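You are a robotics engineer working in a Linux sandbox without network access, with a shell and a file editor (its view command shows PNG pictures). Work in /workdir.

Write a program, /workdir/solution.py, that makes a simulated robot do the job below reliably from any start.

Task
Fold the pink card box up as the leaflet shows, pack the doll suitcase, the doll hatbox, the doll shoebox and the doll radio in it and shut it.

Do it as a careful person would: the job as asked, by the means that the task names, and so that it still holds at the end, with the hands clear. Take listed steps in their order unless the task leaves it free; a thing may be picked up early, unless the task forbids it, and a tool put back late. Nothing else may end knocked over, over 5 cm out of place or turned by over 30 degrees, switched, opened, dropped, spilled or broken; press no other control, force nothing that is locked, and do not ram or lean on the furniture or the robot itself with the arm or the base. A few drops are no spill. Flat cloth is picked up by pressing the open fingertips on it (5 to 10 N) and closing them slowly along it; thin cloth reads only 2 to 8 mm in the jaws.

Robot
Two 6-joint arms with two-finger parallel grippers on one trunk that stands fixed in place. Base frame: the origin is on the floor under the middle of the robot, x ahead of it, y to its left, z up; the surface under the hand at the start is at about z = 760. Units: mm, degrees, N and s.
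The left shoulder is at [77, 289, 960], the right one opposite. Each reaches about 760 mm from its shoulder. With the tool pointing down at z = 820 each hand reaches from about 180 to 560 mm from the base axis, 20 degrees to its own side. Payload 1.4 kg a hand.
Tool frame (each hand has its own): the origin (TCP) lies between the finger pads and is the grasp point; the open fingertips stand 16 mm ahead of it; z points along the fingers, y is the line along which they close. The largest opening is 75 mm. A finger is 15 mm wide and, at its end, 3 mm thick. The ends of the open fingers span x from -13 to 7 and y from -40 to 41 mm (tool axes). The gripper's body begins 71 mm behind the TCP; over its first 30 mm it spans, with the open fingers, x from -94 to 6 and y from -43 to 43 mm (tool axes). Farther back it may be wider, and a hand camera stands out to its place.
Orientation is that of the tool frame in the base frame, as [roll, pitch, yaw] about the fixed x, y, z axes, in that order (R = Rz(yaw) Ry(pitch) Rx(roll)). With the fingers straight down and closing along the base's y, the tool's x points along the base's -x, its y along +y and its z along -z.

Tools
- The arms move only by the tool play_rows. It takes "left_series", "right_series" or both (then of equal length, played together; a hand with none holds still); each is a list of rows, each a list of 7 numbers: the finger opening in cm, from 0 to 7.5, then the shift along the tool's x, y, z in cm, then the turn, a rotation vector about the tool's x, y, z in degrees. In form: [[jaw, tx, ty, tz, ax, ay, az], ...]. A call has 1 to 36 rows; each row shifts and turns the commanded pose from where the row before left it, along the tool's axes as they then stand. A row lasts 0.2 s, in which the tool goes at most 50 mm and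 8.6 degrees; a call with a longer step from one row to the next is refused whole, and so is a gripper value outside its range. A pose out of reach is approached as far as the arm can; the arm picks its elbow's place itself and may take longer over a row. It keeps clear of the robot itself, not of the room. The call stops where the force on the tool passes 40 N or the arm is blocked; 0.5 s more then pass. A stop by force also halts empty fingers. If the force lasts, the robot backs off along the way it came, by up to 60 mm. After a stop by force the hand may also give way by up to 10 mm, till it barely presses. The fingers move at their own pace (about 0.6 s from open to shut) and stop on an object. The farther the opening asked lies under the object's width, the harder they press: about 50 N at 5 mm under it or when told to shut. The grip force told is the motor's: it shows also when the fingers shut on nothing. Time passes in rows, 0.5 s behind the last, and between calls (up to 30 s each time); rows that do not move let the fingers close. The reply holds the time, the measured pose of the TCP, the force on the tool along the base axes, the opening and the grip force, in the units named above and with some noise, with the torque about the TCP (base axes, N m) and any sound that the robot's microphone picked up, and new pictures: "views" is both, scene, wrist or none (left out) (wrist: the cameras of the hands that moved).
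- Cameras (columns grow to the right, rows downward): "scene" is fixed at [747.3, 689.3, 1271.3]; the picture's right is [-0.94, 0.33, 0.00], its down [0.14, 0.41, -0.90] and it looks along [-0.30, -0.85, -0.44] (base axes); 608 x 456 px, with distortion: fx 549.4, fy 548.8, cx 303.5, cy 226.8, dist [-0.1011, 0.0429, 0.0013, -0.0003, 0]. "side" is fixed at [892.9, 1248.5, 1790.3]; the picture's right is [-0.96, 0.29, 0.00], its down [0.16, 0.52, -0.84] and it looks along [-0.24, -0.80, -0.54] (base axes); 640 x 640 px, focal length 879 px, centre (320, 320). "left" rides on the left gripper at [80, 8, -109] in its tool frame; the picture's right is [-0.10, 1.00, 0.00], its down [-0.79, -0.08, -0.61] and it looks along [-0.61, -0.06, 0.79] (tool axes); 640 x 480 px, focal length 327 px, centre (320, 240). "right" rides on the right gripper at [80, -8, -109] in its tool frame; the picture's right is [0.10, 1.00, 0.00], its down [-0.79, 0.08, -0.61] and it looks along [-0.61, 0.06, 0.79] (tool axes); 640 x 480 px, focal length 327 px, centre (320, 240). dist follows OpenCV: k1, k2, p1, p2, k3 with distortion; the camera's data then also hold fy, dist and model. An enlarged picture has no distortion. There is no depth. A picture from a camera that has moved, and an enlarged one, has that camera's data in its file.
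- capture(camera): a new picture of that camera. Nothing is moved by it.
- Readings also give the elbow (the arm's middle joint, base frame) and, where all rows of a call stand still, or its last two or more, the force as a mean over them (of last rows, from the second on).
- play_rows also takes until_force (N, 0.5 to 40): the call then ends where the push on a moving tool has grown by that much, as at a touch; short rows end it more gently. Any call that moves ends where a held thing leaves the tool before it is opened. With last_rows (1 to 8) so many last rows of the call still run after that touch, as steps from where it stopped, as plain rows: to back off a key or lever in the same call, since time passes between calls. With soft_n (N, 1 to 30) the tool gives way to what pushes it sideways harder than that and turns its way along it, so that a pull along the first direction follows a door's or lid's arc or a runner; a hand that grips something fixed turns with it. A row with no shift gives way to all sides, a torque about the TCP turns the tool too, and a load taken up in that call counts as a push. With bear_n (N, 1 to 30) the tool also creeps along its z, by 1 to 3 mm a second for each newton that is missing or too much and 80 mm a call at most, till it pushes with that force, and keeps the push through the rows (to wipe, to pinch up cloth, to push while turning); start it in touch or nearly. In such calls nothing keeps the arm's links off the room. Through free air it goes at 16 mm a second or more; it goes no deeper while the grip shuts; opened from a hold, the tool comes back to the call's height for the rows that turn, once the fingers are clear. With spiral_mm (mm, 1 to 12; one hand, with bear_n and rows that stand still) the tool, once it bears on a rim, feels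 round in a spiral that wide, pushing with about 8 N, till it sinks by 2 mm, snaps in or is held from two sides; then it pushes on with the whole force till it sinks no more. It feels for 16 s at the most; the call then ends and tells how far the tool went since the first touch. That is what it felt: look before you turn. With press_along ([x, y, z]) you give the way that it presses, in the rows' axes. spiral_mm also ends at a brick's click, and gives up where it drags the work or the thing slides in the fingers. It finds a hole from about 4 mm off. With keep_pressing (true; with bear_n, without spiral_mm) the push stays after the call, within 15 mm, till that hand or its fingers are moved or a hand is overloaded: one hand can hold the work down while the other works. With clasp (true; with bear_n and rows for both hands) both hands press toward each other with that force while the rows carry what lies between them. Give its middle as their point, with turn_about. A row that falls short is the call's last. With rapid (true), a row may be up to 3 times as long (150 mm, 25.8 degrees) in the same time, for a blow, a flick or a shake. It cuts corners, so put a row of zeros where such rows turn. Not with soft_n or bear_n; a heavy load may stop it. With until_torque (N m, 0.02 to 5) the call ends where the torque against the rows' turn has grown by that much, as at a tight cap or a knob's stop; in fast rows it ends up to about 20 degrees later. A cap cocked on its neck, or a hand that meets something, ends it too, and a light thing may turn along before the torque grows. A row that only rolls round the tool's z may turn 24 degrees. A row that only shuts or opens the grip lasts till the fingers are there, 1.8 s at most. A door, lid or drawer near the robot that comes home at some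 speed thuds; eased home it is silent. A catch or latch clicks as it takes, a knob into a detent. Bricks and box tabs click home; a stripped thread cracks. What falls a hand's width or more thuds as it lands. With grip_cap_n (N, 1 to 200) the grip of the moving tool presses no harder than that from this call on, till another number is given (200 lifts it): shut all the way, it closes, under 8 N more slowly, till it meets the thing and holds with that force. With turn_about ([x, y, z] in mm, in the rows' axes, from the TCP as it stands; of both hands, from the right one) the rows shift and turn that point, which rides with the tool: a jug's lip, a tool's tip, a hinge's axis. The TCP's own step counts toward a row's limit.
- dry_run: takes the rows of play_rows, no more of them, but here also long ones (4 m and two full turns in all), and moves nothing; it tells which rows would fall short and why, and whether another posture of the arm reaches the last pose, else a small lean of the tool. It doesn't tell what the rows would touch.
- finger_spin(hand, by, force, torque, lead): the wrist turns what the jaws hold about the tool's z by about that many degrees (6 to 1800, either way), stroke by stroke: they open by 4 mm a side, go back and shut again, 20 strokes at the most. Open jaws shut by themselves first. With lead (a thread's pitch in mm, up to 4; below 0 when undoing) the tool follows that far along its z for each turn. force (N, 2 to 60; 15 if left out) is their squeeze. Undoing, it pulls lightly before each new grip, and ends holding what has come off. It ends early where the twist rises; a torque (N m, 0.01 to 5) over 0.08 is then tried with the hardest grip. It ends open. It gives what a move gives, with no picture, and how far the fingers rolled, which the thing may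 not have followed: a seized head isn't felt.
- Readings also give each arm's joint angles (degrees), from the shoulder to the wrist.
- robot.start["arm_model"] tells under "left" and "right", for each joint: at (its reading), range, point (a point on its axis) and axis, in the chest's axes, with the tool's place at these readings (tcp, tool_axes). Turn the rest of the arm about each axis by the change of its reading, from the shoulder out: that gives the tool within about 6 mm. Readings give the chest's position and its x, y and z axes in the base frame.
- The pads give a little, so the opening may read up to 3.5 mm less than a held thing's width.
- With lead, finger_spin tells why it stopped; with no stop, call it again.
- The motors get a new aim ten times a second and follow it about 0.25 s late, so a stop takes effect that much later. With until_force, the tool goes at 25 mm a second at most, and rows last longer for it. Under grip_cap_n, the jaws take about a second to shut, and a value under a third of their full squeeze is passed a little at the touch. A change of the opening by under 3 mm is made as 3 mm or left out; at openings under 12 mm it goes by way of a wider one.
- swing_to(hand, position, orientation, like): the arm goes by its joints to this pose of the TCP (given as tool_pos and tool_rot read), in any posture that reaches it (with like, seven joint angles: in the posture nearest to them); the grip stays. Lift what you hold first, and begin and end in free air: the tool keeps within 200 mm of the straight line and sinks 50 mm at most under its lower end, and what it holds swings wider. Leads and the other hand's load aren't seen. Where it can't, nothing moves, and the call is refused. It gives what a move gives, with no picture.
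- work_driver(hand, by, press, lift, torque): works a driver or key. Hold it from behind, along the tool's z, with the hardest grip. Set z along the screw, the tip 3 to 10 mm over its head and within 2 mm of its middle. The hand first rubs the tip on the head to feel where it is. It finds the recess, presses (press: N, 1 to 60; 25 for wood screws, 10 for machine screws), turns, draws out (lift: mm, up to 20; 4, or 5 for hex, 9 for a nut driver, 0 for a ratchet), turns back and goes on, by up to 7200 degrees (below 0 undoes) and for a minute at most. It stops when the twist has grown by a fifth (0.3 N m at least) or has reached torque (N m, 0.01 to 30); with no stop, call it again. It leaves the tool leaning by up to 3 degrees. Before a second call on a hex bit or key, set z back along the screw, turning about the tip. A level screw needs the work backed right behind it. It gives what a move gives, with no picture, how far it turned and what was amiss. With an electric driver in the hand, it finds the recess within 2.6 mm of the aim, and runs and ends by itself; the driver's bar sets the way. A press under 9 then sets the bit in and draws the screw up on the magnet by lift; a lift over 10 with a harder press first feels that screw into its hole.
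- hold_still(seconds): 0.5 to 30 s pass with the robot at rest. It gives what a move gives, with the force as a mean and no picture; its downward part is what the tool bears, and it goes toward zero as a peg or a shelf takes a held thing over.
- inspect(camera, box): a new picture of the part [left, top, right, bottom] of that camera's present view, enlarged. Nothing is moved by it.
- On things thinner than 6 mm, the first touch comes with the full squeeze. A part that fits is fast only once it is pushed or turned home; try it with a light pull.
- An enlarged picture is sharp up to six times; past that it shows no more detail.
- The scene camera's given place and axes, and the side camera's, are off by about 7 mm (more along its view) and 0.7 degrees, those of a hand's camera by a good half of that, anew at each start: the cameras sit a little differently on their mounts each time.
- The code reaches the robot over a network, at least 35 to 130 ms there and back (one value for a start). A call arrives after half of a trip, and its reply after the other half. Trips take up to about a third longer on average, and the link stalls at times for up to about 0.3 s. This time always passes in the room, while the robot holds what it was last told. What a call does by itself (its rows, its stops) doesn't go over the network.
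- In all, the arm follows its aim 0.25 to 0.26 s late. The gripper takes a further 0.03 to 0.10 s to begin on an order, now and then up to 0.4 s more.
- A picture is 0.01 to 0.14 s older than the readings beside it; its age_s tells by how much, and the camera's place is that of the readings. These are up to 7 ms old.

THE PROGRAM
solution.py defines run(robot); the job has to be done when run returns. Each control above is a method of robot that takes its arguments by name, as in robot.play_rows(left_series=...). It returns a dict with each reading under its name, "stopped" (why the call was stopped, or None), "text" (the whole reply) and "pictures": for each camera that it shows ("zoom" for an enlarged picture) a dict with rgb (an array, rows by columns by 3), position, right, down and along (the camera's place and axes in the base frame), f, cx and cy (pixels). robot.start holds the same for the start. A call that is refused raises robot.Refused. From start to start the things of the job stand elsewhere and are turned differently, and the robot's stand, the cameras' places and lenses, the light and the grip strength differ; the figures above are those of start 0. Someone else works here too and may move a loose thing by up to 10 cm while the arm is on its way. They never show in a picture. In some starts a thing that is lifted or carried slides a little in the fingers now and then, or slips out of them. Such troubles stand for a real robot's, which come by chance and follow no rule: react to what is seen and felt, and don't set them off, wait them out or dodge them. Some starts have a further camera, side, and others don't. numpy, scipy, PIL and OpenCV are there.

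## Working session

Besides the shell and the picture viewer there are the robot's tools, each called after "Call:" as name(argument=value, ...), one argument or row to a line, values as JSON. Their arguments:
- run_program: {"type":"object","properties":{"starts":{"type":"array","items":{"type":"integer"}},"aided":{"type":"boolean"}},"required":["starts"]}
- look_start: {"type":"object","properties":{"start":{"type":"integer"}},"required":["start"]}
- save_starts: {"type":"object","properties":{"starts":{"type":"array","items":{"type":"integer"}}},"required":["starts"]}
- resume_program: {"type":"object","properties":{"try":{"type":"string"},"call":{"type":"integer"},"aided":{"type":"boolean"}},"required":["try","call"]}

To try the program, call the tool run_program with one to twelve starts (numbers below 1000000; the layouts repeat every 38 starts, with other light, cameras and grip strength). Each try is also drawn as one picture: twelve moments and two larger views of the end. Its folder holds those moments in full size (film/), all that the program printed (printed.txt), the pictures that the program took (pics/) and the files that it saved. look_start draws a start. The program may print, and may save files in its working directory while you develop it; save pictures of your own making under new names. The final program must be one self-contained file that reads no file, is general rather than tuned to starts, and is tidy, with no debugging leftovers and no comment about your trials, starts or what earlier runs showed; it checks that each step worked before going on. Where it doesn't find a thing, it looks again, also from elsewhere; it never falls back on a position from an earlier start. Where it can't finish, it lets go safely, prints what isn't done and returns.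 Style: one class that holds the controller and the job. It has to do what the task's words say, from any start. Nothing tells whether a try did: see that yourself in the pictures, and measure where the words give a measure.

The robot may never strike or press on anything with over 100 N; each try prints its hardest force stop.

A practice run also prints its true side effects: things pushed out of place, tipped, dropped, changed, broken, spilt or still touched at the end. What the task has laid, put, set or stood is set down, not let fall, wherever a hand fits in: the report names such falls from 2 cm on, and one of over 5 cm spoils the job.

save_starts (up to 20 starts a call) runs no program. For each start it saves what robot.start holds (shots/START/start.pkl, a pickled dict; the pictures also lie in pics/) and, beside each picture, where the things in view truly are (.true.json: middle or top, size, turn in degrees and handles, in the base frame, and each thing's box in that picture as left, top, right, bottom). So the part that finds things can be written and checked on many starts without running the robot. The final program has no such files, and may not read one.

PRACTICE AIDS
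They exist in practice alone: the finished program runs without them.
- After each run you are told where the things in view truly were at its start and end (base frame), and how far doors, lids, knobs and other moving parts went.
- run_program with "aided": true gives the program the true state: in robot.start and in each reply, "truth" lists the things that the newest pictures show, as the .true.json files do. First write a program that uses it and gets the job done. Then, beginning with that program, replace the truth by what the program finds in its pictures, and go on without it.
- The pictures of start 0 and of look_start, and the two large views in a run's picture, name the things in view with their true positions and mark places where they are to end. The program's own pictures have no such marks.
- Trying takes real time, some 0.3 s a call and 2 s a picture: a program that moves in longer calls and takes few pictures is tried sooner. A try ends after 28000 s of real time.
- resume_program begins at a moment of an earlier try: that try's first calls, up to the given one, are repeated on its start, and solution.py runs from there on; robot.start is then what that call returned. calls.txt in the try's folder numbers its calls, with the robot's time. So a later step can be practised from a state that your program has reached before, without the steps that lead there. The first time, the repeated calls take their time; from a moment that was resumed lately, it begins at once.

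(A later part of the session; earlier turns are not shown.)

```bash
cd /workdir; wc -l src/*.py; cat src/mk.sh; cat src/a_geom.py
```

```text
   440 src/a_geom.py
   534 src/b_core.py
   576 src/c_job.py
   139 src/d_dev.py
    15 src/e1.py
    10 src/e10.py
     6 src/e11.py
    16 src/e12.py
     8 src/e13.py
    39 src/e14.py
    27 src/e15.py
    14 src/e16.py
     6 src/e17.py
    15 src/e18.py
    43 src/e2.py
    28 src/e3.py
    30 src/e4.py
    16 src/e5.py
    16 src/e6.py
    13 src/e7.py
    15 src/e8.py
     6 src/e9.py
  2012 total
#!/bin/bash
cd /workdir/src; cat a_geom.py b_core.py $( [ -f c_job.py ] && echo c_job.py ) d_dev.py "$@" > /workdir/solution.py; python -c "import ast;ast.parse(open('/workdir/solution.py').read())"
"""Folds the pink card box, packs the four doll things in it and shuts it.

Lengths are in mm, angles in degrees. The box frame has its origin on the table under the middle of the
box's bottom, x to the box's right, y toward its lid and z up.
"""
from copy import copy
from functools import lru_cache, reduce
from itertools import permutations, product
from types import SimpleNamespace

import cv2
import numpy as np
from scipy import ndimage
from scipy.spatial.transform import Rotation

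TABLE = 760.0
X, Y, Z = np.eye(3)


def turn(vector):
    """Rotation matrices of rotation vectors."""
    vector = np.asarray(vector, float)
    return Rotation.from_rotvec(vector.reshape(-1, 3), degrees=True).as_matrix().reshape(vector.shape + (3,))


def about(axis, angle):
    """Rotation matrices of angles about one axis."""
    cross = np.cross(np.eye(3), axis)
    return np.eye(3) + np.multiply.outer(sin(angle), cross) + np.multiply.outer(1 - cos(angle), cross @ cross)


def turn_of(matrix):
    return Rotation.from_matrix(matrix).as_rotvec(degrees=True)


def apply(matrix, vector):
    return (matrix @ np.asarray(vector, float)[..., None])[..., 0]


def unit(vector):
    return vector / np.maximum(np.linalg.norm(vector, axis=-1, keepdims=True), 1e-9)


def sin(angle):
    return np.sin(np.radians(angle))


def cos(angle):
    return np.cos(np.radians(angle))


def atan2(y, x):
    return np.degrees(np.arctan2(y, x))


def acos(value):
    return np.degrees(np.arccos(np.clip(value, -1, 1)))


def varied(move, **changes):
    return SimpleNamespace(**vars(move) | changes)


def variant(move, number):
    """One of a move's variants."""
    return varied(move, **{name: value[number] for name, value in vars(move).items()
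                           if isinstance(value, np.ndarray) and len(value) == len(move.merit)})


# ---------------------------------------------------------------- the arms

SIDE = {'left': 1, 'right': -1}
OTHER = {'left': 'right', 'right': 'left'}
LIMITS = np.array([[-148, 173], [-88, 118], [2, 175], [-88, 88], [2, 178], [-118, 118.]])
FLANGE = np.array([[0, 0, 1], [0, 1, 0], [-1, 0, 0.]])
DOWN = np.diag([-1., 1, -1])
UPPER, FORE, WRIST, HAND = 264.0, 252.24, 74.0, np.array([44, 0, 166.3])
FORE_BEND, TIP = 13.76, np.array([.75, 0, 15.5])
STIFFNESS = np.array([80, 80, 80, 10, 10, 10.])
MOUNT = {hand: (np.array([[-.0976 * s, .9952, 0], [-.787, -.0772 * s, -.6122], [-.6093, -.0597 * s, .7907]]).T,
                np.array([80, 7.8 * s, -109.4])) for hand, s in SIDE.items()}


def arm_foot(hand):
    return np.array([60, 300. * SIDE[hand], 960])


def chain(hand, q):
    """The tool's place and axes, and a point on and the direction of each joint's axis."""
    q, s = np.asarray(q, float), SIDE[hand]
    plane = about(Z, -s * q[..., 0])
    out, across = plane[..., 0], plane[..., 1]
    slope = q[..., 1] + q[..., 2] - 90
    pitch = slope + q[..., 3]
    points = [arm_foot(hand) + 0 * out]
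    for length, dip in ((20, 0 * slope), (UPPER, q[..., 1] - 90), (FORE, slope - FORE_BEND), (WRIST, pitch)):
        points.append(points[-1] + length * (cos(dip)[..., None] * out - sin(dip)[..., None] * Z))
    wrist = plane @ about(Y, pitch)
    axes = wrist @ about(Z, s * (q[..., 4] - 90)) @ about(X, -s * q[..., 5]) @ FLANGE
    directions = [-s * plane[..., 2], across, across, across, s * wrist[..., 2], -s * axes[..., 2]]
    return points[-1] + axes @ HAND, axes, np.stack(points + points[-1:], -2), np.stack(directions, -2)


def forward(hand, q):
    return chain(hand, q)[:2]


def inverse(hand, place, axes):
    """Joint angles for tool poses, and how far they stay inside the arm's reach and limits."""
    s = SIDE[hand]
    wrist = place - axes @ HAND - arm_foot(hand)
    far = np.hypot(wrist[..., 0], wrist[..., 1])
    east, north = wrist[..., :1] / far[..., None], wrist[..., 1:2] / far[..., None]
    out, across, up = east * axes[..., 0, :] + north * axes[..., 1, :], east * axes[..., 1, :] - north * axes[..., 0, :], axes[..., 2, :]
    level = np.hypot(out[..., 2], up[..., 2]) + 1e-9
    ahead, down = out[..., 2] / level, -up[..., 2] / level
    r, z = far - 20 - WRIST * ahead, wrist[..., 2] + WRIST * down
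    span = np.hypot(r, z)
    elbow = 180 + FORE_BEND - acos((UPPER ** 2 + FORE ** 2 - span ** 2) / (2 * UPPER * FORE))
    shoulder = 90 - atan2(z, r) - acos((UPPER ** 2 + span ** 2 - FORE ** 2) / (2 * UPPER * span))
    roll = atan2(across[..., 0] / level, -down * out[..., 0] - ahead * up[..., 0])
    q = np.stack([-s * atan2(wrist[..., 1], wrist[..., 0]), shoulder, elbow, atan2(down, ahead) - shoulder - elbow + 90,
                  90 + s * atan2(across[..., 2], level), -s * roll], -1)
    room = np.minimum(q - LIMITS[:, 0], LIMITS[:, 1] - q).min(-1)
    return q, np.minimum(room, UPPER + FORE - span)


def jacobian(hand, q, point):
    """Metres that a point of the tool goes for a radian of each joint."""
    _, _, points, directions = chain(hand, q)
    return np.cross(directions, point - points) / 1000


def finger_points(side, opening):
    """Corners of slices through one finger, in the tool frame."""
    slices = ((15.5, -5, 2.2), (8, -13, 3.6), (0, -22, 5), (-13, -39, 7), (-26, -58, 12), (-45, -95, 20), (-65, -95, 23))
    return np.array([[[x, side * (opening / 2 + y), z] for x, y in ((6.5, 0), (6.5, thick), (back, thick), (back, 0))]
                     for z, back, thick in slices])


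def finger_tip(side, opening):
    return TIP + np.multiply.outer(side * opening / 2, Y)


@lru_cache(64)
def hand_balls(opening):
    """Balls [x, y, z, radius] that outline the hand, in the tool frame."""
    balls = []
    for side in (1, -1):
        slices = finger_points(side, opening)
        for upper, lower in zip(slices[:-1], slices[1:]):
            for u in (0, .5):
                a, b, c, d = upper + u * (lower - upper)
                count = int((a[0] - d[0]) / 9) + 2
                balls += [[*p, 0] for p in np.r_[np.linspace(a, d, count), np.linspace(b, c, count)]]
    balls += [[x, y, -80, 15] for x in np.linspace(-82, -8, 5) for y in np.linspace(-30, 30, 4)]
    balls += [[-44, 0, z, 33] for z in (-110, -135, -166)]
    balls += [[x, 0, -124, 14] for x in (0, 20, 40, 60)] + [[90, 0, -117, 27]]
    return np.array(balls)


def link_balls(points, directions, side):
    """Balls that outline the wrist with its motor, the forearm and the upper arm."""
    shares = [(3, 0, 42), (3, .5, 38), (3, 1, 38)] + [(k, u, 44) for k in (1, 2) for u in (.4, .6, .8)] + \
             [(2, 0, 52), (2, .2, 50)]
    centres = [points[..., k, :] * (1 - u) + points[..., k + 1, :] * u for k, u, _ in shares]
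    centres += [points[..., 4, :] + side * out * directions[..., 4, :] for out in (45, 70)]
    return np.stack(centres, -2), np.array([radius for _, _, radius in shares] + [38, 38.])


def foremost(axes, direction, depth=99.):
    """The point of a finger's pad that lies farthest in a direction, among those near its lowest point."""
    x, z = [6.5, 6.5, -5, -13, -22, -39], [-20, 15.5, 15.5, 8, 0, -13]
    share = np.linspace(0, 5, 61)
    outline = np.c_[np.interp(share, range(6), x), 0 * share, np.interp(share, range(6), z)]
    placed = outline @ np.swapaxes(axes, -1, -2)
    near = placed[..., 2] <= placed[..., 2].min(-1, keepdims=True) + depth
    return outline[np.where(near, placed @ direction, -np.inf).argmax(-1)]


# The largest parts of a hand, for rough checks: [x, y, z, radius].
BULK = np.array([[-44, 0, -90, 55], [90, 0, -117, 37], [-44, 0, -170, 50], [-40, 0, -35, 20]])
# How far each ball of an arm may be off when the fingertips are where they should be.
LOOSE = np.r_[np.clip(.06 * (15.5 - hand_balls(0)[:, 2]), 0, 8), [8] * 13]


# ---------------------------------------------------------------- the box

def box_panels():
    """name: parent, a point on the crease, its direction, the outline (anticlockwise), its cut edges."""
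    def mirror(outline):
        return [(-x, y) for x, y in outline][::-1]

    def both(half):
        return half + mirror(half)

    panels = {
        'base': (None, (0, 0), (1, 0), both([(96.5, -71.5), (96.5, 71.5)]), []),
        'front': ('base', (0, -71.5), (-1, 0), both([(98, -119.5), (98, -71.5)]), [0, 2]),
        'top': ('front', (0, -119.5), (-1, 0), both([(93.5, -126.4), (93.5, -119.5)]), []),
        'inner': ('top', (0, -126.4), (-1, 0), both([(90.4, -172.9), (93.5, -126.4)]), [0, 2]),
        'back': ('base', (0, 71.5), (1, 0), both([(96.3, 71.5), (96.3, 119.5)]), [0, 2]),
        'lid': ('back', (0, 119.5), (1, 0), both([(92, 119.5), (92, 253.2)]), []),
        'flap': ('lid', (0, 253.2), (1, 0), both([(87, 253.2), (75.3, 293.5)]), [0, 1, 2])}
    for tag, s in (('R', 1), ('L', -1)):
        for name, parent, point, axis, outline, cuts in (
                ('side', 'base', (96.5, 0), (0, -1), [(96.5, -68.3), (144.6, -68.3), (144.6, 68.3), (96.5, 68.3)], [1]),
                ('ear', 'side' + tag, (0, -68.3), (-1, 0),
                 [(99.6, -68.3), (99.6, -128.3), (132.8, -128.3), (142.9, -108), (142.9, -68.3)], [0, 1, 2, 3]),
                ('rear', 'side' + tag, (0, 68.3), (1, 0),
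                 [(99.6, 68.3), (142.9, 68.3), (142.9, 104), (132.8, 124), (99.6, 124)], [1, 2, 3, 4]),
                ('wing', 'lid', (92, 0), (0, -1),
                 [(92, 125), (99, 126), (107, 131), (115.5, 141), (124, 153), (132, 170), (132, 231.4), (92, 247)],
                 [1, 2, 3, 4, 5, 6])):
            if s < 0:
                outline, cuts = mirror(outline), [(len(outline) - 2 - i) % len(outline) for i in cuts]
            panels[name + tag] = (parent, (s * point[0], point[1]), (axis[0], s * axis[1]), outline, cuts)
    return {name: (parent, np.array([*point, 1.5]), np.array([*axis, 0.]), np.array(outline, float), cuts)
            for name, (parent, point, axis, outline, cuts) in panels.items()}


PANELS = box_panels()
NAMES = list(PANELS)
NUMBER = {name: k for k, name in enumerate(NAMES)}
TORQUE = 190.0  # N mm that it takes to fold a long crease
MIDDLE, RIM = ((-60, -55), (60, 55)), ((-30, -68), (30, -67))


def carriers(name):
    """The panels whose creases move this one."""
    return [name] + carriers(PANELS[name][0]) if PANELS[name][0] else []


CARRIED = np.array([[other in carriers(name) for other in NAMES] for name in NAMES])


def panel_frames(angles):
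    """Turn and shift that take each panel from the flat blank to its place in the box frame."""
    turns = turn(np.array([panel[2] for panel in PANELS.values()]) * np.asarray(angles)[:, None])
    axes, shifts = [np.eye(3)], [np.zeros(3)]
    for k, (parent, point, *_) in list(enumerate(PANELS.values()))[1:]:
        axes.append(axes[NUMBER[parent]] @ turns[k])
        shifts.append(axes[NUMBER[parent]] @ (point - turns[k] @ point) + shifts[NUMBER[parent]])
    return np.array(axes), np.array(shifts)


def edge_samples(step=4):
    """Rows [panel, x, y, outward x, outward y] along the blank's cut edges."""
    rows = []
    for k, (name, (_, _, _, outline, cuts)) in enumerate(PANELS.items()):
        edges = [(outline[i], outline[(i + 1) % len(outline)]) for i in cuts]
        if name == 'base':
            for x0, x1 in ((34.5, 71.1), (-71.1, -34.5)):
                edges += [((x0, -62.8), (x1, -62.8)), ((x1, -67.5), (x0, -67.5))]
        if name == 'inner':
            edges += [((x0, y), (x1, y)) for x0, x1, y in ((-90.4, -71, -172.9), (-68, -38, -175.7), (-35, 35, -172.9),
                                                           (38, 68, -175.7), (71, 90.4, -172.9))]
        for a, b in np.array(edges, float).reshape(-1, 2, 2):
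            count, along = max(1, int(np.linalg.norm(b - a) / step)), unit(b - a)
            rows += [[k, *(a + (b - a) * (i + .5) / count), along[1], -along[0]] for i in range(count)]
    return np.array(rows)


EDGES = edge_samples()


def outside(name, flat):
    """How far points of the flat blank lie outside a panel's outline (below zero: inside)."""
    outline = PANELS[name][3]
    along = unit(np.roll(outline, -1, 0) - outline)
    normals = np.c_[along[:, 1], -along[:, 0]]
    return (flat[..., :2] @ normals.T - (outline * normals).sum(1)).max(-1)


def card_samples(step=18):
    """Rows [panel, x, y] spread over the blank."""
    rows = []
    for k, (name, (*_, outline, _)) in enumerate(PANELS.items()):
        lines = [np.linspace(low, high, int((high - low) / step) + 2) for low, high in zip(outline.min(0), outline.max(0))]
        grid = np.array(list(product(*lines)))
        rows += [[k, *point] for point in (*grid[outside(name, grid) < .1], *outline)]
    return np.unique(rows, axis=0)


CARD = card_samples()


def card_points(frames):
    k = CARD[:, 0].astype(int)
    return apply(frames[0][k], np.c_[CARD[:, 1:], 0 * k + 1.5]) + frames[1][k]


def tilted(frames, angle):
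    """The panels' frames when the box rides on its front edge."""
    swing, edge = about(X, angle), -73 * Y
    return swing @ frames[0], (frames[1] - edge) @ swing.T + edge


def panel_gap(frames, name, points):
    """Distance of points of the box frame from a panel."""
    k = NUMBER[name]
    flat = (points - frames[1][k]) @ frames[0][k]
    beside, above = outside(name, flat), abs(flat[..., 2] - 1.5) - 1.5
    return np.hypot(np.maximum(beside, 0), np.maximum(above, 0)) + np.minimum(np.maximum(beside, above), 0)


def card_between(frames, eye, points, own, upto=.995):
    """Whether the ray from the eye to each point meets a panel other than its own."""
    met = np.zeros(len(points), bool)
    for k, name in enumerate(NAMES):
        start = (eye - frames[1][k]) @ frames[0][k]
        ray = (points - eye) @ frames[0][k]
        share = (1.5 - start[2]) / np.where(abs(ray[:, 2]) < 1e-9, 1e-9, ray[:, 2])
        met |= (outside(name, start + share[:, None] * ray) < 0) & (share > 0) & (share < upto) & (own != k)
    return met


# ---------------------------------------------------------------- the room

CELL, CORNER, CELLS = 5, np.array([0, -800, TABLE]), np.array([220, 290, 80])
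GROUND = np.stack(np.meshgrid(*map(np.arange, CELLS[:2]), 0, indexing='ij'), -1)[:, :, 0] * CELL + CORNER
LEVELS = (0, 12, 25, 45, 70, 100, 140, 190, 250, 330)
BEAM = np.array([[-120, -435, 792], [178, 435, 862]])


def cells(points):
    """Indices of the room's grid for points of the base frame."""
    return tuple(np.clip((points[..., i] - CORNER[i]) / CELL + .5, 0, CELLS[i] - 1).astype(np.intp) for i in range(points.shape[-1]))


def inside(mask):
    """How far each cell of the ground lies inside a mask."""
    return CELL * cv2.distanceTransform(np.uint8(mask), cv2.DIST_L2, 5).clip(0, 200)


def distance_field(heights):
    """Each cell's distance from the beam that carries the arms and from things of these heights on the table."""
    z = CELL * np.arange(CELLS[2], dtype=np.float32)
    beside = np.linalg.norm(GROUND[..., :2] - np.clip(GROUND[..., :2], *BEAM[:, :2]), axis=-1).astype(np.float32)
    squares = beside[..., None] ** 2 + np.float32(z - np.clip(z, *BEAM[:, 2] - TABLE)) ** 2
    for lower, upper in zip(LEVELS[:-1], LEVELS[1:]):
        squares = np.minimum(squares, inside(heights <= lower)[..., None] ** 2 + np.maximum(z - upper, 0) ** 2)
    return np.sqrt(squares)


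def in_room(poses, points):
    """Where points of the box frame lie in the base frame, for each of many poses of the box."""
    places = np.tensordot(about(Z, poses[:, 2]), points, ([2], [-1]))
    return np.moveaxis(places, 1, -1) + np.c_[poses[:, :2], 0 * poses[:, 0] + TABLE].reshape(-1, *[1] * (points.ndim - 1), 3)


# ---------------------------------------------------------------- pictures

def project(picture, points):
    """Pixels of points given in the camera's axes."""
    x, y = (points[..., i] / np.maximum(points[..., 2], 1) for i in (0, 1))
    if picture.get('dist') is not None:
        k1, k2, p1, p2, k3 = picture['dist']
        r2 = np.minimum(x * x + y * y, 1.5)
        gain = 1 + k1 * r2 + k2 * r2 ** 2 + k3 * r2 ** 3
        x, y = x * gain + 2 * p1 * x * y + p2 * (r2 + 2 * x * x), y * gain + p1 * (r2 + 2 * y * y) + 2 * p2 * x * y
    return np.stack([picture['f'] * x + picture['cx'], picture.get('fy', picture['f']) * y + picture['cy']], -1)


def told_camera(picture):
    u, _, v = np.linalg.svd(np.array([picture['right'], picture['down'], picture['along']], float).T)
    return u @ v, np.array(picture['position'], float)


def white_of(image):
    """The colour that grey things have in a picture."""
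    light = image.max(2)
    greys = image[(np.ptp(image, axis=2) < .2 * light) & (light > 80) & (light < 250)]
    return np.median(greys / greys.mean(1, keepdims=True), 0) if len(greys) > 500 else np.ones(3, np.float32)


def card_colour(image):
    """Which pixels have the colour of the card."""
    green, blue = (image[..., i] / np.maximum(image[..., 0], 1) for i in (1, 2))
    return (green > .45) & (green < .86) & (blue - green > -.03) & (blue - green < .15) & (image[..., 0] > 22)


def bright_colour(image, hue):
    """Which pixels have a strong colour of about this hue."""
    hues, strength, light = np.moveaxis(cv2.cvtColor(image, cv2.COLOR_RGB2HSV), -1, 0)
    return (abs((hues - hue + 180) % 360 - 180) < 17) & (strength > (.55 if hue < 90 else .3)) & (light > 35)


def cover(views, points, parts):
    """The weight of the pixels that some convex solids cover. Parts tells the solid that each point belongs to."""
    total = 0
    for view in views:
        seen = (points - view.eye) @ view.axes
        pixels = np.int32(np.clip((project(view.picture, seen) + .5) / view.shrink - .5, -2000, 2000) * 16)
        mask = np.zeros(view.weights.shape, np.uint8)
        for part in np.unique(parts[seen[:, 2] > 15]):
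            cv2.fillConvexPoly(mask, cv2.convexHull(pixels[(parts == part) & (seen[:, 2] > 15)]), 1, shift=4)
        total += view.weights[mask > 0].sum()
    return total


def climb(score, start, steps, halvings):
    """The best score near a start, and where it is found."""
    value, place, steps = score(start), start, np.diag(steps)
    for _ in range(halvings + 1):
        old = None
        while old != value:
            old = value
            for step in (*steps, *-steps):
                value, place = max((value, place), (score(place + step), place + step), key=lambda pair: pair[0])
        steps = steps / 2
    return value, place


def sample(image, pixels):
    pixels = pixels.astype(np.float32)
    return cv2.remap(image, pixels[..., 0], pixels[..., 1], cv2.INTER_LINEAR, borderMode=cv2.BORDER_REPLICATE)


def fingertip(picture, guess, reach=30):
    """The pixel of a dark finger's apex near a guess, or None."""
    zoom, (x0, y0) = 4, (guess - reach).astype(int)
    grey = picture['rgb'][y0:y0 + int(2.4 * reach), x0:x0 + 2 * reach].max(2).astype(np.float32)
    grey = cv2.GaussianBlur(cv2.resize(grey, None, fx=zoom, fy=zoom, interpolation=cv2.INTER_CUBIC), (0, 0), 2)
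    level = (np.percentile(grey, 2) + np.percentile(grey, 60)) / 2
    for _ in range(2):
        dark = cv2.morphologyEx((grey < level).astype(np.uint8), cv2.MORPH_OPEN, np.ones((9, 9), np.uint8))
        _, labels, stats, _ = cv2.connectedComponentsWithStats(dark)
        rooted = [k for k in np.unique(labels[-1]) if k]
        if not rooted:
            return None
        rows, columns = np.nonzero(labels == max(rooted, key=lambda k: stats[k, 4]))
        top = rows.min()
        if not 3 * zoom <= top < len(grey) - 6 * zoom:
            return None
        middle = columns[rows < top + 3 * zoom].mean()
        j = int(middle)
        level = (grey[top + 3 * zoom:top + 5 * zoom, j].mean()
                 + np.median(grey[max(0, top - 5 * zoom):top - 2 * zoom, max(0, j - 8):j + 8])) / 2
    return np.array([x0 + (middle + .5) / zoom - .5, y0 + top / zoom - .5])
```

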